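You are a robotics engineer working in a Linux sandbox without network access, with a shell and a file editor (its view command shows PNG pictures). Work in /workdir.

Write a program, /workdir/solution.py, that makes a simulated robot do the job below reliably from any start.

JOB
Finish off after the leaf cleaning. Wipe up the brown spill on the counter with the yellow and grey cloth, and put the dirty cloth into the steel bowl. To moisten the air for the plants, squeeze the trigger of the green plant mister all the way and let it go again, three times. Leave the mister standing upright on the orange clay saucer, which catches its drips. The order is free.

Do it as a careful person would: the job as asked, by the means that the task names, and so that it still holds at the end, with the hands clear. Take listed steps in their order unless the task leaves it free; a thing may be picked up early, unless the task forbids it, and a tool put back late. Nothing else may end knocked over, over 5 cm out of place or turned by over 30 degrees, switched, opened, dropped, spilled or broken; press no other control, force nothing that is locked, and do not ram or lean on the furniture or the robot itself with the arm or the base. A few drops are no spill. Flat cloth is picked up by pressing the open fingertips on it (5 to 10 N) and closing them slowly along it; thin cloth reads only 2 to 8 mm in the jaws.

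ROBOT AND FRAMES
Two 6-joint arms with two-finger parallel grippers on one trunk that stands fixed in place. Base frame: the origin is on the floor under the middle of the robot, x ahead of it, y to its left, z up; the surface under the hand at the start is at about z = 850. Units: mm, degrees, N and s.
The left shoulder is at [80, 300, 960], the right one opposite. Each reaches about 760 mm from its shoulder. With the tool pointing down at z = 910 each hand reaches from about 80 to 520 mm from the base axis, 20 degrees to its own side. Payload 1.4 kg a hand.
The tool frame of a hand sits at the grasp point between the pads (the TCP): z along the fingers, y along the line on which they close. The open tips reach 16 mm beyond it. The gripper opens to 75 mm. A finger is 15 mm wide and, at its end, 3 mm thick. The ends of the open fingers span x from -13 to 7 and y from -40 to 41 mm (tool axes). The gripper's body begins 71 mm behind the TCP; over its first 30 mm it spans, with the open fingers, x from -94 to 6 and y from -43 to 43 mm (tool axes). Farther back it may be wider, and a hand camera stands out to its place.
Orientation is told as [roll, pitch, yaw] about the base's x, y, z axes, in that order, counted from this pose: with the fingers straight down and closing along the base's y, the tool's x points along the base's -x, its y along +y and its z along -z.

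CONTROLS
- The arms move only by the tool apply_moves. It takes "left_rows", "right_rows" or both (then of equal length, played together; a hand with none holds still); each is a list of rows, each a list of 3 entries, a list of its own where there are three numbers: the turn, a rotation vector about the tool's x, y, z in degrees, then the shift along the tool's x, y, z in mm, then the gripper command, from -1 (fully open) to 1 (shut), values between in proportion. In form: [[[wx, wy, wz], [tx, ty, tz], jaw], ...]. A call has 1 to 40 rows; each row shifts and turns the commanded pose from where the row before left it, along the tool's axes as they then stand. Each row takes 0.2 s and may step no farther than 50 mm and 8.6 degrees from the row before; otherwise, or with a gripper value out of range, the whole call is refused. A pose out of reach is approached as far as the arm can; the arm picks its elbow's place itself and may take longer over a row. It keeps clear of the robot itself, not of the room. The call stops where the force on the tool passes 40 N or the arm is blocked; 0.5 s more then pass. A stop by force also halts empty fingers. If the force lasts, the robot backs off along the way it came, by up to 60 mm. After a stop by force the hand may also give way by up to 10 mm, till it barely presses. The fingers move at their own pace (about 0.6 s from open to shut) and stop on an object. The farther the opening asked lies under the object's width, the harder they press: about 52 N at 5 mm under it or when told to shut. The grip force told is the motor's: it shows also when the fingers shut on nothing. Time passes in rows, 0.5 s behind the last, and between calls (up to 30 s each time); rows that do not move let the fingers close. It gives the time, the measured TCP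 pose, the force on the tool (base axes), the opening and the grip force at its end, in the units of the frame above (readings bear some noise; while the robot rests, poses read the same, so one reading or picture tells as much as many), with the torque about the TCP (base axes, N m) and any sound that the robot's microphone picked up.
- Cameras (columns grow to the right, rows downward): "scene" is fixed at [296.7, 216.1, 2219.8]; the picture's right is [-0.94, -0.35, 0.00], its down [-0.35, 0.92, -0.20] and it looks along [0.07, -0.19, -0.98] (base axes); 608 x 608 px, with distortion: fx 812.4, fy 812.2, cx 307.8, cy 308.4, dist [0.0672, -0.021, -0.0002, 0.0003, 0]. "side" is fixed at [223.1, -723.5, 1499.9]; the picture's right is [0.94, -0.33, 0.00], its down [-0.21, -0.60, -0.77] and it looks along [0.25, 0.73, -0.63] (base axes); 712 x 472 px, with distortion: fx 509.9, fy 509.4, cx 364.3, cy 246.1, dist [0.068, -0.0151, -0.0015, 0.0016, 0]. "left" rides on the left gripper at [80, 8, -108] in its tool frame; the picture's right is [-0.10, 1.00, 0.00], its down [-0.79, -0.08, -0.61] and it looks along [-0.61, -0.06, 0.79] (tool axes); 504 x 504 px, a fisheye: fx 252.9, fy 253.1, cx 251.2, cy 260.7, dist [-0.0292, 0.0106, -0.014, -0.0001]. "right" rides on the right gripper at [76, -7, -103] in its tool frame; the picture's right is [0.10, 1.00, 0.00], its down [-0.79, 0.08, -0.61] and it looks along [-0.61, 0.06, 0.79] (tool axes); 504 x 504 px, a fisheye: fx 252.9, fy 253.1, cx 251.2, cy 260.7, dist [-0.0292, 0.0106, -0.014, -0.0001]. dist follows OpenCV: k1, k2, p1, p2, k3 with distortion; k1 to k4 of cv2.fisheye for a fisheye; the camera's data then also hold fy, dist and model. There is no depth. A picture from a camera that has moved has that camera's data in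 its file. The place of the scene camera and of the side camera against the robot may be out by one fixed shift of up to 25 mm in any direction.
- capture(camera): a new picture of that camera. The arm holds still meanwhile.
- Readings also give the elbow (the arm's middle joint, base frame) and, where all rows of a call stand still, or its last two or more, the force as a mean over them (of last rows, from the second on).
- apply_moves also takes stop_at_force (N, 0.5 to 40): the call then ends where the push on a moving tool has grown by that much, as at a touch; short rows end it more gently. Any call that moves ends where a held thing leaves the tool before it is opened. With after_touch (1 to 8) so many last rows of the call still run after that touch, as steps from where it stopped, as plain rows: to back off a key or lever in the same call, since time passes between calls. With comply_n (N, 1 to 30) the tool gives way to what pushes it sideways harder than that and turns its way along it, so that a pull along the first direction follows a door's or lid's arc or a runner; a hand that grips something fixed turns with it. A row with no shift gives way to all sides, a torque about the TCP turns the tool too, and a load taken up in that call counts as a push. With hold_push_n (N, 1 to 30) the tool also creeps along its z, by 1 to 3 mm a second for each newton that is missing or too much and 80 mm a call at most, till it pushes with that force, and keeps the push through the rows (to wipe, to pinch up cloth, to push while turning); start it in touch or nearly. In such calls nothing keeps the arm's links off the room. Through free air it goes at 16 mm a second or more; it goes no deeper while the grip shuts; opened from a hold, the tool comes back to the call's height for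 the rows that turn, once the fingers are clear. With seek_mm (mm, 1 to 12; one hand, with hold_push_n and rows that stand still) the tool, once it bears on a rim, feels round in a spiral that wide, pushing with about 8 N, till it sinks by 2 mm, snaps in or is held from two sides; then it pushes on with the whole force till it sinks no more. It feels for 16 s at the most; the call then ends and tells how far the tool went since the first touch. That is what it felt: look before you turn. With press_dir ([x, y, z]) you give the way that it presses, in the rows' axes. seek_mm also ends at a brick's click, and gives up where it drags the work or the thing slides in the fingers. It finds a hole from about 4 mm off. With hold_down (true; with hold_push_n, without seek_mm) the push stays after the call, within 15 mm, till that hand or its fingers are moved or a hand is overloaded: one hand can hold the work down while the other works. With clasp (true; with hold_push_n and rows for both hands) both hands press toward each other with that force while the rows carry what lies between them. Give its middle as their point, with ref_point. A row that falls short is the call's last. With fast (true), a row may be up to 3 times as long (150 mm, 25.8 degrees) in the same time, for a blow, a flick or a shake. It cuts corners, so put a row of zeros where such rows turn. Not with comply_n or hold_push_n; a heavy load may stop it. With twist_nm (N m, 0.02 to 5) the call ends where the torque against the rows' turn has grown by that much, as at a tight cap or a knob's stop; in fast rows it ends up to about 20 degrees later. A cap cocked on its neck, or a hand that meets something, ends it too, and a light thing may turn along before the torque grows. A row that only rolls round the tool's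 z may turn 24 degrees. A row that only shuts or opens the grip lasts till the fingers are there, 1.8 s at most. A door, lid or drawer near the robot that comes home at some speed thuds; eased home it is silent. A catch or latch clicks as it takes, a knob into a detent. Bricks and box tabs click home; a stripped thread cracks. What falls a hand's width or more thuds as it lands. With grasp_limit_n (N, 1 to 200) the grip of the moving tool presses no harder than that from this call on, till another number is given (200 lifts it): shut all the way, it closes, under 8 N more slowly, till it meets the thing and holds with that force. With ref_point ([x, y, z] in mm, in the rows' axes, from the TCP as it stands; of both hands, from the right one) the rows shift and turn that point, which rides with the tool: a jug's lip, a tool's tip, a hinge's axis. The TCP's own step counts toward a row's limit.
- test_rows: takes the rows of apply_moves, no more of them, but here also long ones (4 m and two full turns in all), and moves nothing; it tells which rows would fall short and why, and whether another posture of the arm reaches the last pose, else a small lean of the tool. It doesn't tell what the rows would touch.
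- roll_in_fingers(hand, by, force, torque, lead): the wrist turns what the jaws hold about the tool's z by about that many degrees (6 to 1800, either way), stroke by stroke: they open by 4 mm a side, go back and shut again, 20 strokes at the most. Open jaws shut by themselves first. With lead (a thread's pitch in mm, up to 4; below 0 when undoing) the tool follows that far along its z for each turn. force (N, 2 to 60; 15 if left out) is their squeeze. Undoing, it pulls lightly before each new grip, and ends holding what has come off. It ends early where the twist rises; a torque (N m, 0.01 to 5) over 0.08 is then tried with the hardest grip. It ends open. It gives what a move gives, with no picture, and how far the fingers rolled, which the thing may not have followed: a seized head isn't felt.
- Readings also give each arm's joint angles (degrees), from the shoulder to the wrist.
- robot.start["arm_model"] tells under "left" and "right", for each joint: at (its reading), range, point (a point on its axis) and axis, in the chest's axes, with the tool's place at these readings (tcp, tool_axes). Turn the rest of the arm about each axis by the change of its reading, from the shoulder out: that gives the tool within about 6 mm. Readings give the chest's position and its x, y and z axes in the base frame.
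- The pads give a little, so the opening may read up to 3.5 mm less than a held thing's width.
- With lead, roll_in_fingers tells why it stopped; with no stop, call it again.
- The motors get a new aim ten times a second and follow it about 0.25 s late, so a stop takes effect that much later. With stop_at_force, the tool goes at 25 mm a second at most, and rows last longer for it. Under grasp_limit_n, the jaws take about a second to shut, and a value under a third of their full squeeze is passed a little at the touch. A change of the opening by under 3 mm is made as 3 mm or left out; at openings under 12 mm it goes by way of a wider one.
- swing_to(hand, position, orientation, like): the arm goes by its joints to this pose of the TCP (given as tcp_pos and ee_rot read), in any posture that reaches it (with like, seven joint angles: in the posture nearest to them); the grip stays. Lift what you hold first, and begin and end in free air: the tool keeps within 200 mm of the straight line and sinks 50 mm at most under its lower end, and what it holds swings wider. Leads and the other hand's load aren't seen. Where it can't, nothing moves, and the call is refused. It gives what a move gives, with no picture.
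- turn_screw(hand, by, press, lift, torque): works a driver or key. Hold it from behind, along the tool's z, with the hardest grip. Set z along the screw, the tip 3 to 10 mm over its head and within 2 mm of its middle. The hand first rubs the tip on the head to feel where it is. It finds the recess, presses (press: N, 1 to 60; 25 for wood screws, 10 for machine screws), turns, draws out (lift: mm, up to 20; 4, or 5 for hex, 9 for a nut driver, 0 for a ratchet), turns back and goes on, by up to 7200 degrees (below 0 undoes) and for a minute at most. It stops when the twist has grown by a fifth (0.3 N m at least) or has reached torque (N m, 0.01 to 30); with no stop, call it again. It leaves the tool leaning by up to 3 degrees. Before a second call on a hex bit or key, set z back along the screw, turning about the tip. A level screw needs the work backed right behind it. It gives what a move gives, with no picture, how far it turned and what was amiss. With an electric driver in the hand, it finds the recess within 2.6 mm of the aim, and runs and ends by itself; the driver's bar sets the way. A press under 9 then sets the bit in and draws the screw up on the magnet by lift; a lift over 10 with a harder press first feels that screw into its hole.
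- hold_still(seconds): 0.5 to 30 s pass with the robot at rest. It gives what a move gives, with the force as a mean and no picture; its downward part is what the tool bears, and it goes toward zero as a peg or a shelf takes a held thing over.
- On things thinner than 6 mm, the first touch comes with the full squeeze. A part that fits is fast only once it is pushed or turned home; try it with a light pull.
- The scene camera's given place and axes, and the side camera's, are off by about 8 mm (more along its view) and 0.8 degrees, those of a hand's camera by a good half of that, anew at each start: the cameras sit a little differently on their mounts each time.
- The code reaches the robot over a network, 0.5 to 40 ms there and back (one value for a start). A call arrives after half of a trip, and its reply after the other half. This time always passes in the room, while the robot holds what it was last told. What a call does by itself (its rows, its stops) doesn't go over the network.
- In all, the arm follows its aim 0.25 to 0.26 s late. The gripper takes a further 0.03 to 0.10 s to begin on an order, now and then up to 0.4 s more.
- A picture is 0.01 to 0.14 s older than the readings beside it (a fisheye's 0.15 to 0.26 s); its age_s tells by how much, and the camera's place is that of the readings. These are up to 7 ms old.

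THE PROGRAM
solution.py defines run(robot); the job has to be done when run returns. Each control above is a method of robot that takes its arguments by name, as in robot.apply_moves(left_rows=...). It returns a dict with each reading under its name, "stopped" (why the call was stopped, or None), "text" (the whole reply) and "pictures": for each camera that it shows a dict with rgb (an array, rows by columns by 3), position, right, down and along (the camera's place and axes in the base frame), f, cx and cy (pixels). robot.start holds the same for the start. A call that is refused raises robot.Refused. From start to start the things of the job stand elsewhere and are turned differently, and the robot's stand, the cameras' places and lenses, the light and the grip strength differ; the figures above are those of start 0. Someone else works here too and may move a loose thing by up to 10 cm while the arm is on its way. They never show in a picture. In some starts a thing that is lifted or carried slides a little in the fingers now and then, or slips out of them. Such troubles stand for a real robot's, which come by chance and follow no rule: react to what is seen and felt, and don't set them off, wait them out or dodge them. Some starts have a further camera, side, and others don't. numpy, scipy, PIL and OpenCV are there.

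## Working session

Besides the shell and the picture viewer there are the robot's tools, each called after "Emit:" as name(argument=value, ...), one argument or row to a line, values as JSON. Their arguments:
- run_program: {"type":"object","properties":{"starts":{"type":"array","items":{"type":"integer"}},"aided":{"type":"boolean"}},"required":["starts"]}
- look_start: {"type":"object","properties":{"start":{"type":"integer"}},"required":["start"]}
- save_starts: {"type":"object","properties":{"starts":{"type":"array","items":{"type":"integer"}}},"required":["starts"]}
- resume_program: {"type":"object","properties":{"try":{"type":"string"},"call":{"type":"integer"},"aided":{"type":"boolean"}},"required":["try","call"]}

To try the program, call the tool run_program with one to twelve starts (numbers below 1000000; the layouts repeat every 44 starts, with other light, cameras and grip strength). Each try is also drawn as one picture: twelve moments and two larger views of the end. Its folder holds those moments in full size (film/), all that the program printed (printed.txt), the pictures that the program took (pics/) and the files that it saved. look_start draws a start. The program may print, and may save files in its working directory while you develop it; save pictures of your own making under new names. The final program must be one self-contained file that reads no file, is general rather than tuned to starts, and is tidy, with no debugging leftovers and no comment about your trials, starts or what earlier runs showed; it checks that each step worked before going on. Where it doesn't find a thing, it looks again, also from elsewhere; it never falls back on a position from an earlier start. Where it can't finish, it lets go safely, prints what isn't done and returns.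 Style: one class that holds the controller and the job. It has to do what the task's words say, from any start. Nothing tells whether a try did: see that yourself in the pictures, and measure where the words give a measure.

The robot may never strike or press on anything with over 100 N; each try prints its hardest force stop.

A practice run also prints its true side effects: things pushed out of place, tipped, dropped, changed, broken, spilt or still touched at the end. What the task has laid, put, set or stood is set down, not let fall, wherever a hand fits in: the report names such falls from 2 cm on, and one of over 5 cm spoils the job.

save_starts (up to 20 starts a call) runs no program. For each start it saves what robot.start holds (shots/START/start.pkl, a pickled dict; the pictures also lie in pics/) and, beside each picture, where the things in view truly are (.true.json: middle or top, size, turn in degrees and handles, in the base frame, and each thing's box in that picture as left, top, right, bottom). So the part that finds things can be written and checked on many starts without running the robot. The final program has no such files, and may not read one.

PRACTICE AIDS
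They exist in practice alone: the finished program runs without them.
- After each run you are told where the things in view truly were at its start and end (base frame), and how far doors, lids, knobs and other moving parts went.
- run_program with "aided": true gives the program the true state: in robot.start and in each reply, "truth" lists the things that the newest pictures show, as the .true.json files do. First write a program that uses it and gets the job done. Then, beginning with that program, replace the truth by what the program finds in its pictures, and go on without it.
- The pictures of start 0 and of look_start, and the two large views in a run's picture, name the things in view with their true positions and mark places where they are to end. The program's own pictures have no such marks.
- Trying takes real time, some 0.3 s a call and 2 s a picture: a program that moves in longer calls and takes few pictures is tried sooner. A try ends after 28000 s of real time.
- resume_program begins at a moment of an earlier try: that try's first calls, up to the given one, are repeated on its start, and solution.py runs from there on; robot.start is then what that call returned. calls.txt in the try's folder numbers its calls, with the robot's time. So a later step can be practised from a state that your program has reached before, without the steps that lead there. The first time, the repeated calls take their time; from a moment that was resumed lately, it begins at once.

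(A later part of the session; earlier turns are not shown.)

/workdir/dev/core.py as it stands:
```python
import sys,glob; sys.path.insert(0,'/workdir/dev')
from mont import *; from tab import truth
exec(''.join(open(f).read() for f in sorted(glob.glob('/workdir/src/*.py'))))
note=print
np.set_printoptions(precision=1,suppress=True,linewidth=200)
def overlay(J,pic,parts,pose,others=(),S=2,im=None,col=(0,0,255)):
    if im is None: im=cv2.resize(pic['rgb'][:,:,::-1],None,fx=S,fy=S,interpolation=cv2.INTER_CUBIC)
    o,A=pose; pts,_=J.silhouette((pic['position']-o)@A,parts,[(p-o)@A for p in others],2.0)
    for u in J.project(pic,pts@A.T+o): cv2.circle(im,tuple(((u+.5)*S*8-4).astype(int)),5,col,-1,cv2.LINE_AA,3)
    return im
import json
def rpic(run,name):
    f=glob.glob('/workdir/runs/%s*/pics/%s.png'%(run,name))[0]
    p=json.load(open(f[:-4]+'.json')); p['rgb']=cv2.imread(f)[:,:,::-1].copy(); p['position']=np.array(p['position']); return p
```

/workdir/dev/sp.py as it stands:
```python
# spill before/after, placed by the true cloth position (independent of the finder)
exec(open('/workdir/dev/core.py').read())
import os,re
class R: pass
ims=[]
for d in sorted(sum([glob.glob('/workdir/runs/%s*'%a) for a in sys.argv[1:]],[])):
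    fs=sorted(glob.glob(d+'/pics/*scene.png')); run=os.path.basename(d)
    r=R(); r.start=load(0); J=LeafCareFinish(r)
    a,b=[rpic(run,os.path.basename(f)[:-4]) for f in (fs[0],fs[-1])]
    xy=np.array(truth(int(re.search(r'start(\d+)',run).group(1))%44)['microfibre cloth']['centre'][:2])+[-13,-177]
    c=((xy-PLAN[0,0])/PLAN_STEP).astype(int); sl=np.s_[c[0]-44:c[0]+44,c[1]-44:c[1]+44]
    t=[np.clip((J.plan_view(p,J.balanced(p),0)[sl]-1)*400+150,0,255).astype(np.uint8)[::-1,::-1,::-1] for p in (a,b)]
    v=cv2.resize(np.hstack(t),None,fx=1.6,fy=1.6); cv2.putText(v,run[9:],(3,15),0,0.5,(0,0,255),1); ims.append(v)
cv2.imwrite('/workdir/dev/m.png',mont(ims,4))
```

View /workdir/dev/m.png

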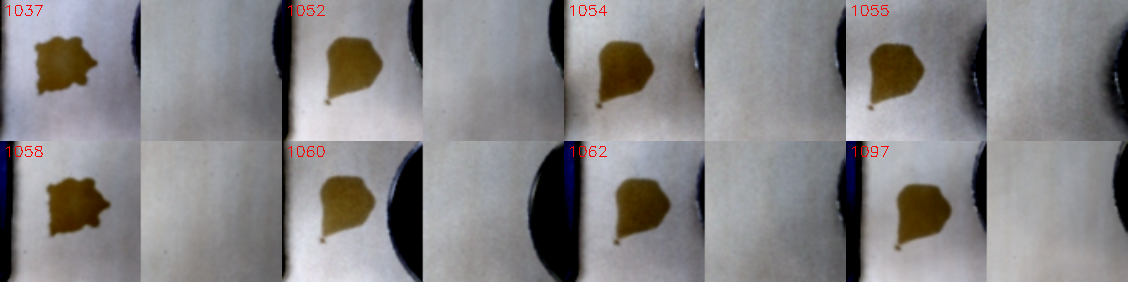

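View /workdir/runs/065_start1097/film.png

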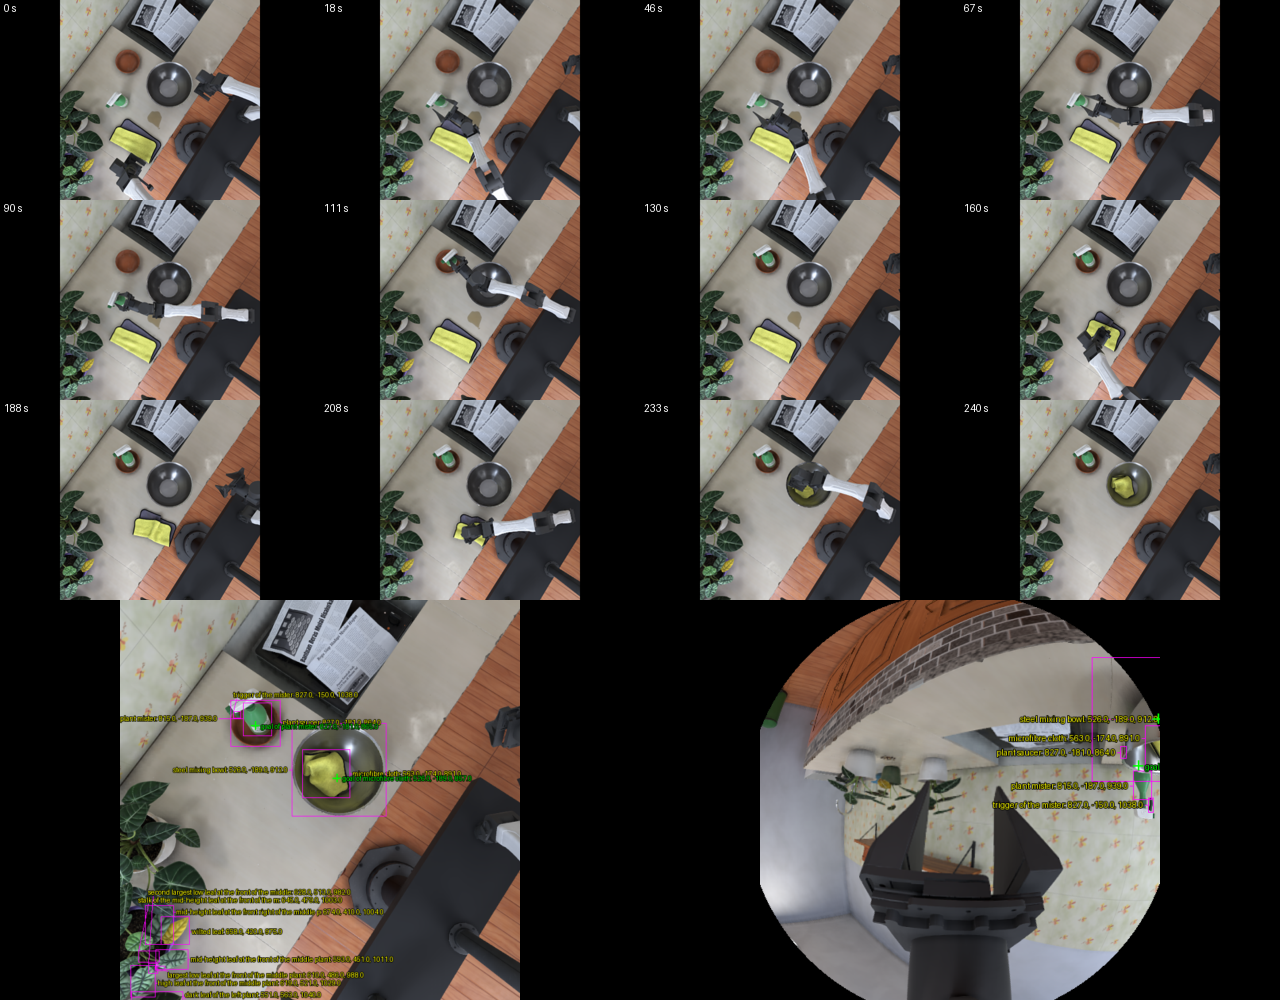

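Emit:
run_program(
  starts=[50021,61734,72915,83408,94157,105263,216379,327481],
)

```text
start 50021: the program ran to its end; ended at 214 s after 156 calls; force stops 0; side effects: none; picture: runs/066_start50021/film.png
truly, at the start (base frame, mm): microfibre cloth middle [457.0, 140.0, 856.0], its own corners [[582.0, 62.0, 853.0], [598.0, 129.0, 858.0], [346.0, 79.0, 859.0], [323.0, 67.0, 854.0]], 57% lying open; steel mixing bowl middle [513.0, -261.0, 912.0], turned -14.0 degrees; trigger of the mister middle [660.0, 29.0, 1030.0], turned to -0.0 degrees (shut 0.0, open 20.0); plant mister middle [660.0, -10.0, 931.0], turned -90.0 degrees; plant saucer middle [778.0, -254.0, 864.0], turned 84.0 degrees; mid-height leaf at the front of the middle plant middle [543.0, 401.0, 1011.0], turned to 0.0 degrees (shut 0.0, open 55.0); wilted leaf middle [608.0, 370.0, 975.0], turned -90.0 degrees; largest low leaf at the front of the middle plant middle [560.0, 436.0, 988.0], turned to 0.0 degrees (shut 0.0, open 55.0); second largest low leaf at the front of the middle middle [578.0, 463.0, 982.0], turned to -0.0 degrees (shut 0.0, open 55.0); mid-height leaf at the front right of the middle p middle [624.0, 360.0, 1004.0], turned to 0.3 degrees (shut 0.0, open 55.0); stalk of the mid-height leaf at the front of the m middle [595.0, 429.0, 1003.0], turned to 0.1 degrees (shut 0.0, open -45.0); stalk of the largest low leaf at the front of the  middle [602.0, 438.0, 979.0], turned to 0.0 degrees (shut 0.0, open -45.0); low leaf at the front right of the left plant middle [380.0, 559.0, 952.0], turned to 0.5 degrees (shut 0.0, open 55.0); smallest low leaf at the front of the middle plant middle [621.0, 420.0, 984.0], turned to 0.0 degrees (shut 0.0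, open 55.0); stalk of the second largest low leaf at the front  middle [611.0, 451.0, 977.0], turned to -0.0 degrees (shut 0.0, open -45.0); stalk of the mid-height leaf at the front right of middle [635.0, 401.0, 989.0], turned to 0.0 degrees (shut 0.0, open -45.0)
truly, at the end (base frame, mm): microfibre cloth middle [492.0, -261.0, 885.0], its own corners [[465.0, -286.0, 857.0], [510.0, -277.0, 858.0], [460.0, -240.0, 867.0], [461.0, -224.0, 867.0]], 17% lying open; steel mixing bowl middle [513.0, -261.0, 912.0], turned -14.0 degrees; trigger of the mister middle [746.0, -229.0, 1038.0], turned to -0.0 degrees (shut 0.0, open 20.0); plant mister middle [774.0, -256.0, 939.0], turned -44.0 degrees; plant saucer middle [778.0, -254.0, 864.0], turned 84.0 degrees; low leaf at the front right of the left plant middle [380.0, 559.0, 952.0], turned to 0.5 degrees (shut 0.0, open 55.0); dark leaf of the left plant middle [501.0, 513.0, 1040.0], turned to 0.8 degrees (shut 0.0, open 55.0); mid-height leaf at the front of the middle plant middle [543.0, 401.0, 1011.0], turned to 0.0 degrees (shut 0.0, open 55.0); mid-height leaf at the front right of the left pla middle [439.0, 581.0, 1027.0], turned to 0.0 degrees (shut 0.0, open 55.0); high leaf at the front of the middle plant middle [569.0, 471.0, 1029.0], turned to 0.1 degrees (shut 0.0, open 55.0); wilted leaf middle [608.0, 370.0, 975.0], turned -90.0 degrees; stalk of the mid-height leaf at the front of the m middle [595.0, 429.0, 1003.0], turned to 0.1 degrees (shut 0.0, open -45.0); stalk of the high leaf at the front of the middle  middle [609.0, 454.0, 1004.0], turned to 0.0 degrees (shut 0.0, open -45.0); mid-height leaf at the front right of the middle p middle [624.0, 360.0, 1004.0], turned to 0.3 degrees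 (shut 0.0, open 55.0); stalk of the second largest low leaf at the front  middle [611.0, 451.0, 977.0], turned to -0.0 degrees (shut 0.0, open -45.0); high leaf at the front left of the middle plant middle [622.0, 460.0, 1027.0], turned to 0.0 degrees (shut 0.0, open 55.0)
truly, parts that move: trigger of the mister turns from 0 (shut) to 20 (open) degrees: -0 at the start, -0 to 20 on the way, -0 at the end; mid-height leaf at the front of the middle plant turns from 0 (shut) to 55 (open) degrees: 0 at the start, 0 to 0 on the way, 0 at the end; largest low leaf at the front of the middle plant turns from 0 (shut) to 55 (open) degrees: 0 at the start, 0 to 0 on the way, 0 at the end; second largest low leaf at the front of the middle turns from 0 (shut) to 55 (open) degrees: -0 at the start, -0 to -0 on the way, -0 at the end; mid-height leaf at the front right of the middle p turns from 0 (shut) to 55 (open) degrees: 0.3 at the start, 0.3 to 0.3 on the way, 0.3 at the end; stalk of the mid-height leaf at the front of the m turns from 0 (shut) to -45 (open) degrees: 0.1 at the start, 0.1 to 0.1 on the way, 0.1 at the end; stalk of the largest low leaf at the front of the  turns from 0 (shut) to -45 (open) degrees: 0 at the start, 0 to 0 on the way, 0 at the end; low leaf at the front right of the left plant turns from 0 (shut) to 55 (open) degrees: 0.5 at the start, 0.5 to 0.5 on the way, 0.5 at the end

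start 61734: the program ran to its end; ended at 206 s after 147 calls; force stops 0; side effects: none; picture: runs/066_start61734/film.png
truly, at the start (base frame, mm): microfibre cloth middle [457.0, 140.0, 856.0], its own corners [[582.0, 62.0, 853.0], [598.0, 129.0, 858.0], [346.0, 79.0, 859.0], [323.0, 67.0, 854.0]], 57% lying open; steel mixing bowl middle [431.0, -269.0, 912.0], turned 7.0 degrees; trigger of the mister middle [660.0, 29.0, 1030.0], turned to -0.0 degrees (shut 0.0, open 20.0); plant mister middle [660.0, -10.0, 931.0], turned -90.0 degrees; plant saucer middle [810.0, -165.0, 864.0], turned 155.0 degrees; mid-height leaf at the front of the middle plant middle [543.0, 401.0, 1011.0], turned to 0.0 degrees (shut 0.0, open 55.0); low leaf at the front right of the left plant middle [380.0, 559.0, 952.0], turned to 0.5 degrees (shut 0.0, open 55.0); dark leaf of the left plant middle [501.0, 513.0, 1040.0], turned to 0.8 degrees (shut 0.0, open 55.0); largest low leaf at the front of the middle plant middle [560.0, 436.0, 988.0], turned to 0.0 degrees (shut 0.0, open 55.0); wilted leaf middle [608.0, 370.0, 975.0], turned -90.0 degrees; mid-height leaf at the front right of the left pla middle [439.0, 581.0, 1027.0], turned to 0.0 degrees (shut 0.0, open 55.0); high leaf at the front of the middle plant middle [569.0, 471.0, 1029.0], turned to 0.1 degrees (shut 0.0, open 55.0); stalk of the mid-height leaf at the front of the m middle [595.0, 429.0, 1003.0], turned to 0.1 degrees (shut 0.0, open -45.0); second largest low leaf at the front of the middle middle [578.0, 463.0, 982.0], turned to -0.0 degrees (shut 0.0, open 55.0); mid-height leaf at the front right of the middle p middle [624.0, 360.0, 1004.0], turned to 0.3 degrees (shut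 0.0, open 55.0); stalk of the largest low leaf at the front of the  middle [602.0, 438.0, 979.0], turned to 0.0 degrees (shut 0.0, open -45.0)
truly, at the end (base frame, mm): microfibre cloth middle [417.0, -273.0, 887.0], its own corners [[370.0, -299.0, 877.0], [404.0, -279.0, 856.0], [361.0, -248.0, 877.0], [408.0, -251.0, 857.0]], 18% lying open; steel mixing bowl middle [431.0, -269.0, 912.0], turned 7.0 degrees; trigger of the mister middle [791.0, -132.0, 1038.0], turned to -0.0 degrees (shut 0.0, open 20.0); plant mister middle [799.0, -170.0, 939.0], turned -79.0 degrees; plant saucer middle [810.0, -165.0, 864.0], turned 155.0 degrees; low leaf at the front right of the left plant middle [380.0, 559.0, 952.0], turned to 0.5 degrees (shut 0.0, open 55.0); dark leaf of the left plant middle [501.0, 513.0, 1040.0], turned to 0.8 degrees (shut 0.0, open 55.0); mid-height leaf at the front of the middle plant middle [543.0, 401.0, 1011.0], turned to 0.0 degrees (shut 0.0, open 55.0); mid-height leaf at the front right of the left pla middle [439.0, 581.0, 1027.0], turned to 0.0 degrees (shut 0.0, open 55.0); smaller high leaf at the front of the left plant middle [386.0, 633.0, 1077.0], turned to 0.1 degrees (shut 0.0, open 55.0); high leaf at the front of the middle plant middle [569.0, 471.0, 1029.0], turned to 0.1 degrees (shut 0.0, open 55.0); second largest low leaf at the front of the middle middle [578.0, 463.0, 982.0], turned to -0.0 degrees (shut 0.0, open 55.0); wilted leaf middle [608.0, 370.0, 975.0], turned -90.0 degrees; stalk of the mid-height leaf at the front of the m middle [595.0, 429.0, 1003.0], turned to 0.1 degrees (shut 0.0, open -45.0); stalk of the low leaf at the front right of the le middle [472.0, 614.0, 985.0], turned to 0.2 degrees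 (shut 0.0, open -45.0); larger high leaf at the front of the left plant middle [472.0, 638.0, 1076.0], turned to 0.3 degrees (shut 0.0, open 55.0)
truly, parts that move: trigger of the mister turns from 0 (shut) to 20 (open) degrees: -0 at the start, -0 to 20 on the way, -0 at the end; mid-height leaf at the front of the middle plant turns from 0 (shut) to 55 (open) degrees: 0 at the start, 0 to 0 on the way, 0 at the end; low leaf at the front right of the left plant turns from 0 (shut) to 55 (open) degrees: 0.5 at the start, 0.5 to 0.5 on the way, 0.5 at the end; dark leaf of the left plant turns from 0 (shut) to 55 (open) degrees: 0.8 at the start, 0.8 to 0.8 on the way, 0.8 at the end; largest low leaf at the front of the middle plant turns from 0 (shut) to 55 (open) degrees: 0 at the start, 0 to 0 on the way, 0 at the end; mid-height leaf at the front right of the left pla turns from 0 (shut) to 55 (open) degrees: 0 at the start, 0 to 0 on the way, 0 at the end; high leaf at the front of the middle plant turns from 0 (shut) to 55 (open) degrees: 0.1 at the start, 0.1 to 0.1 on the way, 0.1 at the end; stalk of the mid-height leaf at the front of the m turns from 0 (shut) to -45 (open) degrees: 0.1 at the start, 0.1 to 0.1 on the way, 0.1 at the end

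start 72915: the program ran to its end; ended at 212 s after 158 calls; force stops 0; side effects: none; picture: runs/066_start72915/film.png
truly, at the start (base frame, mm): microfibre cloth middle [457.0, 190.0, 856.0], its own corners [[582.0, 112.0, 853.0], [598.0, 179.0, 858.0], [346.0, 129.0, 859.0], [323.0, 117.0, 854.0]], 57% lying open; steel mixing bowl middle [417.0, -207.0, 912.0], turned 84.0 degrees; trigger of the mister middle [660.0, 79.0, 1030.0], turned to -0.0 degrees (shut 0.0, open 20.0); plant mister middle [660.0, 40.0, 931.0], turned -90.0 degrees; plant saucer middle [741.0, -194.0, 864.0], turned 81.0 degrees; mid-height leaf at the front of the middle plant middle [543.0, 451.0, 1011.0], turned to 0.0 degrees (shut 0.0, open 55.0); wilted leaf middle [608.0, 420.0, 975.0], turned -90.0 degrees; largest low leaf at the front of the middle plant middle [560.0, 486.0, 988.0], turned to 0.0 degrees (shut 0.0, open 55.0); mid-height leaf at the front right of the middle p middle [624.0, 410.0, 1004.0], turned to 0.3 degrees (shut 0.0, open 55.0); long leaf of the back plant middle [630.0, 280.0, 1054.0], turned to 0.4 degrees (shut 0.0, open 55.0); stalk of the mid-height leaf at the front of the m middle [595.0, 479.0, 1003.0], turned to 0.1 degrees (shut 0.0, open -45.0); stalk of the largest low leaf at the front of the  middle [602.0, 488.0, 979.0], turned to 0.0 degrees (shut 0.0, open -45.0); second largest low leaf at the front of the middle middle [578.0, 513.0, 982.0], turned to -0.0 degrees (shut 0.0, open 55.0); smallest low leaf at the front of the middle plant middle [621.0, 470.0, 984.0], turned to 0.0 degrees (shut 0.0, open 55.0); stalk of the mid-height leaf at the front right of middle [635.0, 451.0, 989.0], turned to 0.0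 degrees (shut 0.0, open -45.0); stalk of the smallest low leaf at the front of the middle [631.0, 478.0, 973.0], turned to -0.0 degrees (shut 0.0, open 45.0)
truly, at the end (base frame, mm): microfibre cloth middle [396.0, -201.0, 886.0], its own corners [[390.0, -206.0, 856.0], [412.0, -256.0, 864.0], [325.0, -189.0, 901.0], [343.0, -179.0, 884.0]], 17% lying open; steel mixing bowl middle [417.0, -207.0, 912.0], turned 84.0 degrees; trigger of the mister middle [735.0, -149.0, 1038.0], turned to -0.0 degrees (shut 0.0, open 20.0); plant mister middle [737.0, -188.0, 939.0], turned -87.0 degrees; plant saucer middle [741.0, -194.0, 864.0], turned 81.0 degrees; mid-height leaf at the front of the middle plant middle [543.0, 451.0, 1011.0], turned to 0.0 degrees (shut 0.0, open 55.0); wilted leaf middle [608.0, 420.0, 975.0], turned -90.0 degrees; mid-height leaf at the front right of the middle p middle [624.0, 410.0, 1004.0], turned to 0.3 degrees (shut 0.0, open 55.0); long leaf of the back plant middle [630.0, 280.0, 1054.0], turned to 0.4 degrees (shut 0.0, open 55.0); high leaf at the front right of the middle plant middle [635.0, 455.0, 1031.0], turned to 0.0 degrees (shut 0.0, open 55.0); larger mid-height leaf at the front left of the ba middle [672.0, 370.0, 1028.0], turned to 0.1 degrees (shut 0.0, open 55.0); larger high leaf at the front left of the back pla middle [707.0, 383.0, 1074.0], turned to 0.0 degrees (shut 0.0, open 55.0); silver dragon alocasia in the purple pot middle [655.0, 485.0, 912.0], turned -90.0 degrees; stalk of the long leaf of the back plant middle [722.0, 287.0, 1033.0], turned to 0.1 degrees (shut 0.0, open -45.0); low leaf at the front of the back plant middle [718.0, 320.0, 951.0], turned to 0.0 degrees (shut 0.0, open 55.0); stalk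 of the larger mid-height leaf at the front l middle [739.0, 321.0, 1000.0], turned to 0.3 degrees (shut 0.0, open -45.0)
truly, parts that move: trigger of the mister turns from 0 (shut) to 20 (open) degrees: -0 at the start, -0 to 20 on the way, -0 at the end; mid-height leaf at the front of the middle plant turns from 0 (shut) to 55 (open) degrees: 0 at the start, 0 to 0 on the way, 0 at the end; largest low leaf at the front of the middle plant turns from 0 (shut) to 55 (open) degrees: 0 at the start, 0 to 0 on the way, 0 at the end; mid-height leaf at the front right of the middle p turns from 0 (shut) to 55 (open) degrees: 0.3 at the start, 0.3 to 0.3 on the way, 0.3 at the end; long leaf of the back plant turns from 0 (shut) to 55 (open) degrees: 0.4 at the start, 0.4 to 0.4 on the way, 0.4 at the end; stalk of the mid-height leaf at the front of the m turns from 0 (shut) to -45 (open) degrees: 0.1 at the start, 0.1 to 0.1 on the way, 0.1 at the end; stalk of the largest low leaf at the front of the  turns from 0 (shut) to -45 (open) degrees: 0 at the start, 0 to 0 on the way, 0 at the end; second largest low leaf at the front of the middle turns from 0 (shut) to 55 (open) degrees: -0 at the start, -0 to -0 on the way, -0 at the end

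start 83408: the program ran to its end; ended at 199 s after 154 calls; force stops 0; side effects: none; picture: runs/066_start83408/film.png
truly, at the start (base frame, mm): microfibre cloth middle [457.0, 190.0, 856.0], its own corners [[582.0, 112.0, 853.0], [598.0, 179.0, 858.0], [346.0, 129.0, 859.0], [323.0, 117.0, 854.0]], 57% lying open; steel mixing bowl middle [450.0, -220.0, 912.0], turned -90.0 degrees; trigger of the mister middle [660.0, 79.0, 1030.0], turned to -0.0 degrees (shut 0.0, open 20.0); plant mister middle [660.0, 40.0, 931.0], turned -90.0 degrees; plant saucer middle [695.0, -241.0, 864.0], turned 63.0 degrees; mid-height leaf at the front of the middle plant middle [543.0, 451.0, 1011.0], turned to 0.0 degrees (shut 0.0, open 55.0); wilted leaf middle [608.0, 420.0, 975.0], turned -90.0 degrees; largest low leaf at the front of the middle plant middle [560.0, 486.0, 988.0], turned to 0.0 degrees (shut 0.0, open 55.0); low leaf at the front right of the left plant middle [380.0, 609.0, 952.0], turned to 0.5 degrees (shut 0.0, open 55.0); dark leaf of the left plant middle [501.0, 563.0, 1040.0], turned to 0.8 degrees (shut 0.0, open 55.0); long leaf of the back plant middle [630.0, 280.0, 1054.0], turned to 0.4 degrees (shut 0.0, open 55.0); mid-height leaf at the front right of the middle p middle [624.0, 410.0, 1004.0], turned to 0.3 degrees (shut 0.0, open 55.0); stalk of the mid-height leaf at the front of the m middle [595.0, 479.0, 1003.0], turned to 0.1 degrees (shut 0.0, open -45.0); high leaf at the front of the middle plant middle [569.0, 521.0, 1029.0], turned to 0.1 degrees (shut 0.0, open 55.0); second largest low leaf at the front of the middle middle [578.0, 513.0, 982.0], turned to -0.0 degrees (shut 0.0, open 55.0); stalk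 of the largest low leaf at the front of the  middle [602.0, 488.0, 979.0], turned to 0.0 degrees (shut 0.0, open -45.0)
truly, at the end (base frame, mm): microfibre cloth middle [437.0, -217.0, 883.0], its own corners [[399.0, -266.0, 873.0], [429.0, -252.0, 858.0], [389.0, -167.0, 893.0], [393.0, -167.0, 884.0]], 19% lying open; steel mixing bowl middle [450.0, -220.0, 912.0], turned -90.0 degrees; trigger of the mister middle [671.0, -225.0, 1038.0], turned to -0.0 degrees (shut 0.0, open 20.0); plant mister middle [698.0, -253.0, 939.0], turned -45.0 degrees; plant saucer middle [695.0, -241.0, 864.0], turned 63.0 degrees; mid-height leaf at the front of the middle plant middle [543.0, 451.0, 1011.0], turned to 0.0 degrees (shut 0.0, open 55.0); dark leaf of the left plant middle [501.0, 563.0, 1040.0], turned to 0.8 degrees (shut 0.0, open 55.0); low leaf at the front right of the left plant middle [380.0, 609.0, 952.0], turned to 0.5 degrees (shut 0.0, open 55.0); largest low leaf at the front of the middle plant middle [560.0, 486.0, 988.0], turned to 0.0 degrees (shut 0.0, open 55.0); mid-height leaf at the front right of the left pla middle [439.0, 631.0, 1027.0], turned to 0.0 degrees (shut 0.0, open 55.0); high leaf at the front of the middle plant middle [569.0, 521.0, 1029.0], turned to 0.1 degrees (shut 0.0, open 55.0); wilted leaf middle [608.0, 420.0, 975.0], turned -90.0 degrees; stalk of the mid-height leaf at the front of the m middle [595.0, 479.0, 1003.0], turned to 0.1 degrees (shut 0.0, open -45.0); second largest low leaf at the front of the middle middle [578.0, 513.0, 982.0], turned to -0.0 degrees (shut 0.0, open 55.0); smaller high leaf at the front of the left plant middle [386.0, 683.0, 1077.0], turned to 0.1 degrees (shut 0.0, open 55.0);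 mid-height leaf at the front right of the middle p middle [624.0, 410.0, 1004.0], turned to 0.3 degrees (shut 0.0, open 55.0)
truly, parts that move: trigger of the mister turns from 0 (shut) to 20 (open) degrees: -0 at the start, -0 to 20 on the way, -0 at the end; mid-height leaf at the front of the middle plant turns from 0 (shut) to 55 (open) degrees: 0 at the start, 0 to 0 on the way, 0 at the end; largest low leaf at the front of the middle plant turns from 0 (shut) to 55 (open) degrees: 0 at the start, 0 to 0 on the way, 0 at the end; low leaf at the front right of the left plant turns from 0 (shut) to 55 (open) degrees: 0.5 at the start, 0.5 to 0.5 on the way, 0.5 at the end; dark leaf of the left plant turns from 0 (shut) to 55 (open) degrees: 0.8 at the start, 0.8 to 0.8 on the way, 0.8 at the end; long leaf of the back plant turns from 0 (shut) to 55 (open) degrees: 0.4 at the start, 0.4 to 0.4 on the way, 0.4 at the end; mid-height leaf at the front right of the middle p turns from 0 (shut) to 55 (open) degrees: 0.3 at the start, 0.3 to 0.3 on the way, 0.3 at the end; stalk of the mid-height leaf at the front of the m turns from 0 (shut) to -45 (open) degrees: 0.1 at the start, 0.1 to 0.1 on the way, 0.1 at the end

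start 94157: the program ran to its end; ended at 237 s after 176 calls; force stops 0; side effects: none; picture: runs/066_start94157/film.png
truly, at the start (base frame, mm): microfibre cloth middle [507.0, 190.0, 856.0], its own corners [[632.0, 112.0, 853.0], [648.0, 179.0, 858.0], [396.0, 129.0, 859.0], [373.0, 117.0, 854.0]], 57% lying open; steel mixing bowl middle [526.0, -189.0, 912.0], turned -92.0 degrees; trigger of the mister middle [710.0, 79.0, 1030.0], turned to -0.0 degrees (shut 0.0, open 20.0); plant mister middle [710.0, 40.0, 931.0], turned -90.0 degrees; plant saucer middle [827.0, -181.0, 864.0], turned 72.0 degrees; mid-height leaf at the front of the middle plant middle [593.0, 451.0, 1011.0], turned to 0.0 degrees (shut 0.0, open 55.0); wilted leaf middle [658.0, 420.0, 975.0], turned -90.0 degrees; largest low leaf at the front of the middle plant middle [610.0, 486.0, 988.0], turned to 0.0 degrees (shut 0.0, open 55.0); low leaf at the front right of the left plant middle [430.0, 609.0, 952.0], turned to 0.5 degrees (shut 0.0, open 55.0); mid-height leaf at the front right of the middle p middle [674.0, 410.0, 1004.0], turned to 0.3 degrees (shut 0.0, open 55.0); stalk of the mid-height leaf at the front of the m middle [645.0, 479.0, 1003.0], turned to 0.1 degrees (shut 0.0, open -45.0); second largest low leaf at the front of the middle middle [628.0, 513.0, 982.0], turned to -0.0 degrees (shut 0.0, open 55.0); stalk of the largest low leaf at the front of the  middle [652.0, 488.0, 979.0], turned to 0.0 degrees (shut 0.0, open -45.0); long leaf of the back plant middle [680.0, 280.0, 1054.0], turned to 0.4 degrees (shut 0.0, open 55.0); smallest low leaf at the front of the middle plant middle [671.0, 470.0, 984.0], turned to 0.0 degrees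 (shut 0.0, open 55.0); dark leaf of the left plant middle [551.0, 563.0, 1040.0], turned to 0.8 degrees (shut 0.0, open 55.0)
truly, at the end (base frame, mm): microfibre cloth middle [550.0, -171.0, 888.0], its own corners [[538.0, -190.0, 857.0], [546.0, -214.0, 861.0], [482.0, -164.0, 869.0], [496.0, -158.0, 857.0]], 17% lying open; steel mixing bowl middle [526.0, -189.0, 912.0], turned -92.0 degrees; trigger of the mister middle [801.0, -144.0, 1038.0], turned to -0.0 degrees (shut 0.0, open 20.0); plant mister middle [813.0, -181.0, 939.0], turned -72.0 degrees; plant saucer middle [827.0, -181.0, 864.0], turned 72.0 degrees; low leaf at the front right of the left plant middle [430.0, 609.0, 952.0], turned to 0.5 degrees (shut 0.0, open 55.0); mid-height leaf at the front of the middle plant middle [593.0, 451.0, 1011.0], turned to 0.0 degrees (shut 0.0, open 55.0); dark leaf of the left plant middle [551.0, 563.0, 1040.0], turned to 0.8 degrees (shut 0.0, open 55.0); mid-height leaf at the front right of the left pla middle [489.0, 631.0, 1027.0], turned to 0.0 degrees (shut 0.0, open 55.0); smaller high leaf at the front of the left plant middle [436.0, 683.0, 1077.0], turned to 0.1 degrees (shut 0.0, open 55.0); high leaf at the front of the middle plant middle [619.0, 521.0, 1029.0], turned to 0.1 degrees (shut 0.0, open 55.0); wilted leaf middle [658.0, 420.0, 975.0], turned -90.0 degrees; stalk of the mid-height leaf at the front of the m middle [645.0, 479.0, 1003.0], turned to 0.1 degrees (shut 0.0, open -45.0); mid-height leaf at the front right of the middle p middle [674.0, 410.0, 1004.0], turned to 0.3 degrees (shut 0.0, open 55.0); stalk of the largest low leaf at the front of the  middle [652.0, 488.0, 979.0], turned to 0.0 degrees (shut 0.0, open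 -45.0); long leaf of the back plant middle [680.0, 280.0, 1054.0], turned to 0.4 degrees (shut 0.0, open 55.0)
truly, parts that move: trigger of the mister turns from 0 (shut) to 20 (open) degrees: -0 at the start, -0 to 20 on the way, -0 at the end; mid-height leaf at the front of the middle plant turns from 0 (shut) to 55 (open) degrees: 0 at the start, 0 to 0 on the way, 0 at the end; largest low leaf at the front of the middle plant turns from 0 (shut) to 55 (open) degrees: 0 at the start, 0 to 0 on the way, 0 at the end; low leaf at the front right of the left plant turns from 0 (shut) to 55 (open) degrees: 0.5 at the start, 0.5 to 0.5 on the way, 0.5 at the end; mid-height leaf at the front right of the middle p turns from 0 (shut) to 55 (open) degrees: 0.3 at the start, 0.3 to 0.3 on the way, 0.3 at the end; stalk of the mid-height leaf at the front of the m turns from 0 (shut) to -45 (open) degrees: 0.1 at the start, 0.1 to 0.1 on the way, 0.1 at the end; second largest low leaf at the front of the middle turns from 0 (shut) to 55 (open) degrees: -0 at the start, -0 to -0 on the way, -0 at the end; stalk of the largest low leaf at the front of the  turns from 0 (shut) to -45 (open) degrees: 0 at the start, 0 to 0 on the way, 0 at the end

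start 105263: the program ran to its end; ended at 192 s after 148 calls; force stops 0; side effects: none; picture: runs/066_start105263/film.png
truly, at the start (base frame, mm): microfibre cloth middle [457.0, 90.0, 856.0], its own corners [[582.0, 12.0, 853.0], [598.0, 79.0, 858.0], [346.0, 29.0, 859.0], [323.0, 17.0, 854.0]], 57% lying open; steel mixing bowl middle [462.0, -311.0, 912.0], turned 86.0 degrees; trigger of the mister middle [660.0, -21.0, 1030.0], turned to -0.0 degrees (shut 0.0, open 20.0); plant mister middle [660.0, -60.0, 931.0], turned -90.0 degrees; plant saucer middle [819.0, -245.0, 864.0], turned 41.0 degrees; low leaf at the front right of the left plant middle [380.0, 509.0, 952.0], turned to 0.5 degrees (shut 0.0, open 55.0); mid-height leaf at the front of the middle plant middle [543.0, 351.0, 1011.0], turned to 0.0 degrees (shut 0.0, open 55.0); dark leaf of the left plant middle [501.0, 463.0, 1040.0], turned to 0.8 degrees (shut 0.0, open 55.0); mid-height leaf at the front right of the left pla middle [439.0, 531.0, 1027.0], turned to 0.0 degrees (shut 0.0, open 55.0); largest low leaf at the front of the middle plant middle [560.0, 386.0, 988.0], turned to 0.0 degrees (shut 0.0, open 55.0); high leaf at the front of the middle plant middle [569.0, 421.0, 1029.0], turned to 0.1 degrees (shut 0.0, open 55.0); wilted leaf middle [608.0, 320.0, 975.0], turned -90.0 degrees; smaller high leaf at the front of the left plant middle [386.0, 583.0, 1077.0], turned to 0.1 degrees (shut 0.0, open 55.0); second largest low leaf at the front of the middle middle [578.0, 413.0, 982.0], turned to -0.0 degrees (shut 0.0, open 55.0); stalk of the mid-height leaf at the front of the m middle [595.0, 379.0, 1003.0], turned to 0.1 degrees (shut 0.0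, open -45.0); stalk of the largest low leaf at the front of the  middle [602.0, 388.0, 979.0], turned to 0.0 degrees (shut 0.0, open -45.0)
truly, at the end (base frame, mm): microfibre cloth middle [452.0, -305.0, 883.0], its own corners [[413.0, -335.0, 859.0], [427.0, -316.0, 860.0], [387.0, -290.0, 883.0], [411.0, -316.0, 858.0]], 17% lying open; steel mixing bowl middle [462.0, -311.0, 912.0], turned 86.0 degrees; trigger of the mister middle [807.0, -210.0, 1038.0], turned to -0.0 degrees (shut 0.0, open 20.0); plant mister middle [812.0, -249.0, 939.0], turned -83.0 degrees; plant saucer middle [819.0, -245.0, 864.0], turned 42.0 degrees; low leaf at the front right of the left plant middle [380.0, 509.0, 952.0], turned to 0.5 degrees (shut 0.0, open 55.0); mid-height leaf at the front right of the left pla middle [439.0, 531.0, 1027.0], turned to 0.0 degrees (shut 0.0, open 55.0); dark leaf of the left plant middle [501.0, 463.0, 1040.0], turned to 0.8 degrees (shut 0.0, open 55.0); smaller high leaf at the front of the left plant middle [386.0, 583.0, 1077.0], turned to 0.1 degrees (shut 0.0, open 55.0); mid-height leaf at the front of the middle plant middle [543.0, 351.0, 1011.0], turned to 0.0 degrees (shut 0.0, open 55.0); high leaf at the front of the middle plant middle [569.0, 421.0, 1029.0], turned to 0.1 degrees (shut 0.0, open 55.0); stalk of the mid-height leaf at the front of the m middle [595.0, 379.0, 1003.0], turned to 0.1 degrees (shut 0.0, open -45.0); wilted leaf middle [608.0, 320.0, 975.0], turned -90.0 degrees; stalk of the largest low leaf at the front of the  middle [602.0, 388.0, 979.0], turned to 0.0 degrees (shut 0.0, open -45.0); stalk of the high leaf at the front of the middle  middle [609.0, 404.0, 1004.0], turned to 0.0 degrees (shut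 0.0, open -45.0); high leaf at the front left of the middle plant middle [622.0, 410.0, 1027.0], turned to 0.0 degrees (shut 0.0, open 55.0)
truly, parts that move: trigger of the mister turns from 0 (shut) to 20 (open) degrees: -0 at the start, -0 to 20 on the way, -0 at the end; low leaf at the front right of the left plant turns from 0 (shut) to 55 (open) degrees: 0.5 at the start, 0.5 to 0.5 on the way, 0.5 at the end; mid-height leaf at the front of the middle plant turns from 0 (shut) to 55 (open) degrees: 0 at the start, 0 to 0 on the way, 0 at the end; dark leaf of the left plant turns from 0 (shut) to 55 (open) degrees: 0.8 at the start, 0.8 to 0.8 on the way, 0.8 at the end; mid-height leaf at the front right of the left pla turns from 0 (shut) to 55 (open) degrees: 0 at the start, 0 to 0 on the way, 0 at the end; largest low leaf at the front of the middle plant turns from 0 (shut) to 55 (open) degrees: 0 at the start, 0 to 0 on the way, 0 at the end; high leaf at the front of the middle plant turns from 0 (shut) to 55 (open) degrees: 0.1 at the start, 0.1 to 0.1 on the way, 0.1 at the end; smaller high leaf at the front of the left plant turns from 0 (shut) to 55 (open) degrees: 0.1 at the start, 0.1 to 0.1 on the way, 0.1 at the end

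start 216379: the program ran to its end; ended at 210 s after 158 calls; force stops 0; side effects: none; picture: runs/066_start216379/film.png
truly, at the start (base frame, mm): microfibre cloth middle [457.0, 90.0, 856.0], its own corners [[582.0, 12.0, 853.0], [598.0, 79.0, 858.0], [346.0, 29.0, 859.0], [323.0, 17.0, 854.0]], 57% lying open; steel mixing bowl middle [450.0, -320.0, 912.0], turned -90.0 degrees; trigger of the mister middle [660.0, -21.0, 1030.0], turned to -0.0 degrees (shut 0.0, open 20.0); plant mister middle [660.0, -60.0, 931.0], turned -90.0 degrees; plant saucer middle [832.0, -219.0, 864.0], turned -114.0 degrees; low leaf at the front right of the left plant middle [380.0, 509.0, 952.0], turned to 0.5 degrees (shut 0.0, open 55.0); mid-height leaf at the front of the middle plant middle [543.0, 351.0, 1011.0], turned to 0.0 degrees (shut 0.0, open 55.0); dark leaf of the left plant middle [501.0, 463.0, 1040.0], turned to 0.8 degrees (shut 0.0, open 55.0); mid-height leaf at the front right of the left pla middle [439.0, 531.0, 1027.0], turned to 0.0 degrees (shut 0.0, open 55.0); largest low leaf at the front of the middle plant middle [560.0, 386.0, 988.0], turned to 0.0 degrees (shut 0.0, open 55.0); high leaf at the front of the middle plant middle [569.0, 421.0, 1029.0], turned to 0.1 degrees (shut 0.0, open 55.0); wilted leaf middle [608.0, 320.0, 975.0], turned -90.0 degrees; second largest low leaf at the front of the middle middle [578.0, 413.0, 982.0], turned to -0.0 degrees (shut 0.0, open 55.0); smaller high leaf at the front of the left plant middle [386.0, 583.0, 1077.0], turned to 0.1 degrees (shut 0.0, open 55.0); stalk of the mid-height leaf at the front of the m middle [595.0, 379.0, 1003.0], turned to 0.1 degrees (shut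 0.0, open -45.0); stalk of the largest low leaf at the front of the  middle [602.0, 388.0, 979.0], turned to 0.0 degrees (shut 0.0, open -45.0)
truly, at the end (base frame, mm): microfibre cloth middle [428.0, -319.0, 884.0], its own corners [[403.0, -371.0, 873.0], [406.0, -342.0, 861.0], [385.0, -269.0, 896.0], [401.0, -260.0, 882.0]], 19% lying open; steel mixing bowl middle [450.0, -320.0, 912.0], turned -90.0 degrees; trigger of the mister middle [820.0, -185.0, 1038.0], turned to -0.0 degrees (shut 0.0, open 20.0); plant mister middle [824.0, -224.0, 939.0], turned -83.0 degrees; plant saucer middle [832.0, -219.0, 864.0], turned -114.0 degrees; low leaf at the front right of the left plant middle [380.0, 509.0, 952.0], turned to 0.5 degrees (shut 0.0, open 55.0); dark leaf of the left plant middle [501.0, 463.0, 1040.0], turned to 0.8 degrees (shut 0.0, open 55.0); mid-height leaf at the front right of the left pla middle [439.0, 531.0, 1027.0], turned to 0.0 degrees (shut 0.0, open 55.0); mid-height leaf at the front of the middle plant middle [543.0, 351.0, 1011.0], turned to 0.0 degrees (shut 0.0, open 55.0); high leaf at the front of the middle plant middle [569.0, 421.0, 1029.0], turned to 0.1 degrees (shut 0.0, open 55.0); larger high leaf at the front of the left plant middle [472.0, 588.0, 1076.0], turned to 0.3 degrees (shut 0.0, open 55.0); stalk of the low leaf at the front right of the le middle [472.0, 564.0, 985.0], turned to 0.2 degrees (shut 0.0, open -45.0); stalk of the smaller high leaf at the front of the middle [476.0, 593.0, 1037.0], turned to 0.1 degrees (shut 0.0, open -45.0); stalk of the mid-height leaf at the front right of middle [501.0, 568.0, 1014.0], turned to 0.1 degrees (shut 0.0, open -45.0); second largest low leaf at the front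 of the middle middle [578.0, 413.0, 982.0], turned to -0.0 degrees (shut 0.0, open 55.0); stalk of the mid-height leaf at the front of the m middle [595.0, 379.0, 1003.0], turned to 0.1 degrees (shut 0.0, open -45.0)
truly, parts that move: trigger of the mister turns from 0 (shut) to 20 (open) degrees: -0 at the start, -0 to 20 on the way, -0 at the end; low leaf at the front right of the left plant turns from 0 (shut) to 55 (open) degrees: 0.5 at the start, 0.5 to 0.5 on the way, 0.5 at the end; mid-height leaf at the front of the middle plant turns from 0 (shut) to 55 (open) degrees: 0 at the start, 0 to 0 on the way, 0 at the end; dark leaf of the left plant turns from 0 (shut) to 55 (open) degrees: 0.8 at the start, 0.8 to 0.8 on the way, 0.8 at the end; mid-height leaf at the front right of the left pla turns from 0 (shut) to 55 (open) degrees: 0 at the start, 0 to 0 on the way, 0 at the end; largest low leaf at the front of the middle plant turns from 0 (shut) to 55 (open) degrees: 0 at the start, 0 to 0 on the way, 0 at the end; high leaf at the front of the middle plant turns from 0 (shut) to 55 (open) degrees: 0.1 at the start, 0.1 to 0.1 on the way, 0.1 at the end; second largest low leaf at the front of the middle turns from 0 (shut) to 55 (open) degrees: -0 at the start, -0 to -0 on the way, -0 at the end

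start 327481: the program ran to its end; ended at 206 s after 146 calls; force stops 0; side effects: none; picture: runs/066_start327481/film.png
truly, at the start (base frame, mm): microfibre cloth middle [457.0, 190.0, 856.0], its own corners [[582.0, 112.0, 853.0], [598.0, 179.0, 858.0], [346.0, 129.0, 859.0], [323.0, 117.0, 854.0]], 57% lying open; steel mixing bowl middle [538.0, -197.0, 912.0], turned 95.0 degrees; trigger of the mister middle [660.0, 79.0, 1030.0], turned to -0.0 degrees (shut 0.0, open 20.0); plant mister middle [660.0, 40.0, 931.0], turned -90.0 degrees; plant saucer middle [817.0, -205.0, 864.0], turned 114.0 degrees; mid-height leaf at the front of the middle plant middle [543.0, 451.0, 1011.0], turned to 0.0 degrees (shut 0.0, open 55.0); wilted leaf middle [608.0, 420.0, 975.0], turned -90.0 degrees; largest low leaf at the front of the middle plant middle [560.0, 486.0, 988.0], turned to 0.0 degrees (shut 0.0, open 55.0); mid-height leaf at the front right of the middle p middle [624.0, 410.0, 1004.0], turned to 0.3 degrees (shut 0.0, open 55.0); long leaf of the back plant middle [630.0, 280.0, 1054.0], turned to 0.4 degrees (shut 0.0, open 55.0); stalk of the mid-height leaf at the front of the m middle [595.0, 479.0, 1003.0], turned to 0.1 degrees (shut 0.0, open -45.0); stalk of the largest low leaf at the front of the  middle [602.0, 488.0, 979.0], turned to 0.0 degrees (shut 0.0, open -45.0); second largest low leaf at the front of the middle middle [578.0, 513.0, 982.0], turned to -0.0 degrees (shut 0.0, open 55.0); smallest low leaf at the front of the middle plant middle [621.0, 470.0, 984.0], turned to 0.0 degrees (shut 0.0, open 55.0); stalk of the mid-height leaf at the front right of middle [635.0, 451.0, 989.0], turned to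 0.0 degrees (shut 0.0, open -45.0); stalk of the smallest low leaf at the front of the middle [631.0, 478.0, 973.0], turned to -0.0 degrees (shut 0.0, open 45.0)
truly, at the end (base frame, mm): microfibre cloth middle [479.0, -149.0, 890.0], its own corners [[520.0, -186.0, 857.0], [519.0, -189.0, 875.0], [441.0, -169.0, 879.0], [481.0, -153.0, 856.0]], 16% lying open; steel mixing bowl middle [511.0, -139.0, 912.0], turned 94.0 degrees; trigger of the mister middle [782.0, -177.0, 1038.0], turned to -0.0 degrees (shut 0.0, open 20.0); plant mister middle [806.0, -208.0, 939.0], turned -52.0 degrees; plant saucer middle [817.0, -205.0, 864.0], turned 115.0 degrees; mid-height leaf at the front of the middle plant middle [543.0, 451.0, 1011.0], turned to 0.0 degrees (shut 0.0, open 55.0); dark leaf of the left plant middle [501.0, 563.0, 1040.0], turned to 0.8 degrees (shut 0.0, open 55.0); low leaf at the front right of the left plant middle [380.0, 609.0, 952.0], turned to 0.5 degrees (shut 0.0, open 55.0); wilted leaf middle [608.0, 420.0, 975.0], turned -90.0 degrees; high leaf at the front of the middle plant middle [569.0, 521.0, 1029.0], turned to 0.1 degrees (shut 0.0, open 55.0); stalk of the mid-height leaf at the front of the m middle [595.0, 479.0, 1003.0], turned to 0.1 degrees (shut 0.0, open -45.0); second largest low leaf at the front of the middle middle [578.0, 513.0, 982.0], turned to -0.0 degrees (shut 0.0, open 55.0); mid-height leaf at the front right of the middle p middle [624.0, 410.0, 1004.0], turned to 0.3 degrees (shut 0.0, open 55.0); long leaf of the back plant middle [630.0, 280.0, 1054.0], turned to 0.4 degrees (shut 0.0, open 55.0); stalk of the largest low leaf at the front of the  middle [602.0, 488.0, 979.0], turned to 0.0 degrees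 (shut 0.0, open -45.0); stalk of the high leaf at the front of the middle  middle [609.0, 504.0, 1004.0], turned to 0.0 degrees (shut 0.0, open -45.0)
truly, parts that move: trigger of the mister turns from 0 (shut) to 20 (open) degrees: -0 at the start, -0 to 20 on the way, -0 at the end; mid-height leaf at the front of the middle plant turns from 0 (shut) to 55 (open) degrees: 0 at the start, 0 to 0 on the way, 0 at the end; largest low leaf at the front of the middle plant turns from 0 (shut) to 55 (open) degrees: 0 at the start, 0 to 0 on the way, 0 at the end; mid-height leaf at the front right of the middle p turns from 0 (shut) to 55 (open) degrees: 0.3 at the start, 0.3 to 0.3 on the way, 0.3 at the end; long leaf of the back plant turns from 0 (shut) to 55 (open) degrees: 0.4 at the start, 0.4 to 0.4 on the way, 0.4 at the end; stalk of the mid-height leaf at the front of the m turns from 0 (shut) to -45 (open) degrees: 0.1 at the start, 0.1 to 0.1 on the way, 0.1 at the end; stalk of the largest low leaf at the front of the  turns from 0 (shut) to -45 (open) degrees: 0 at the start, 0 to 0 on the way, 0 at the end; second largest low leaf at the front of the middle turns from 0 (shut) to 55 (open) degrees: -0 at the start, -0 to -0 on the way, -0 at the end
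```

```bash
cd /workdir
cat runs/066_start*/printed.txt | head; python dev/sp.py 066_start; cp dev/m.png dev/m1.png; python - <<'EOF'
import cv2,glob,numpy as np
ims=[]
for d in sorted(glob.glob('/workdir/runs/06[56]_start*')):
    f=sorted(glob.glob(d+'/pics/*_scene.png'))[-1]
    im=cv2.resize(cv2.imread(f),(300,300),interpolation=cv2.INTER_AREA)
    cv2.putText(im,d.split('start')[1],(4,16),0,0.55,(0,0,255),2); ims.append(im)
cv2.imwrite('/workdir/dev/m2.png',np.vstack([np.hstack(ims[i:i+4]) for i in range(0,16,4)]))
EOF
```

```text
(no output)
```

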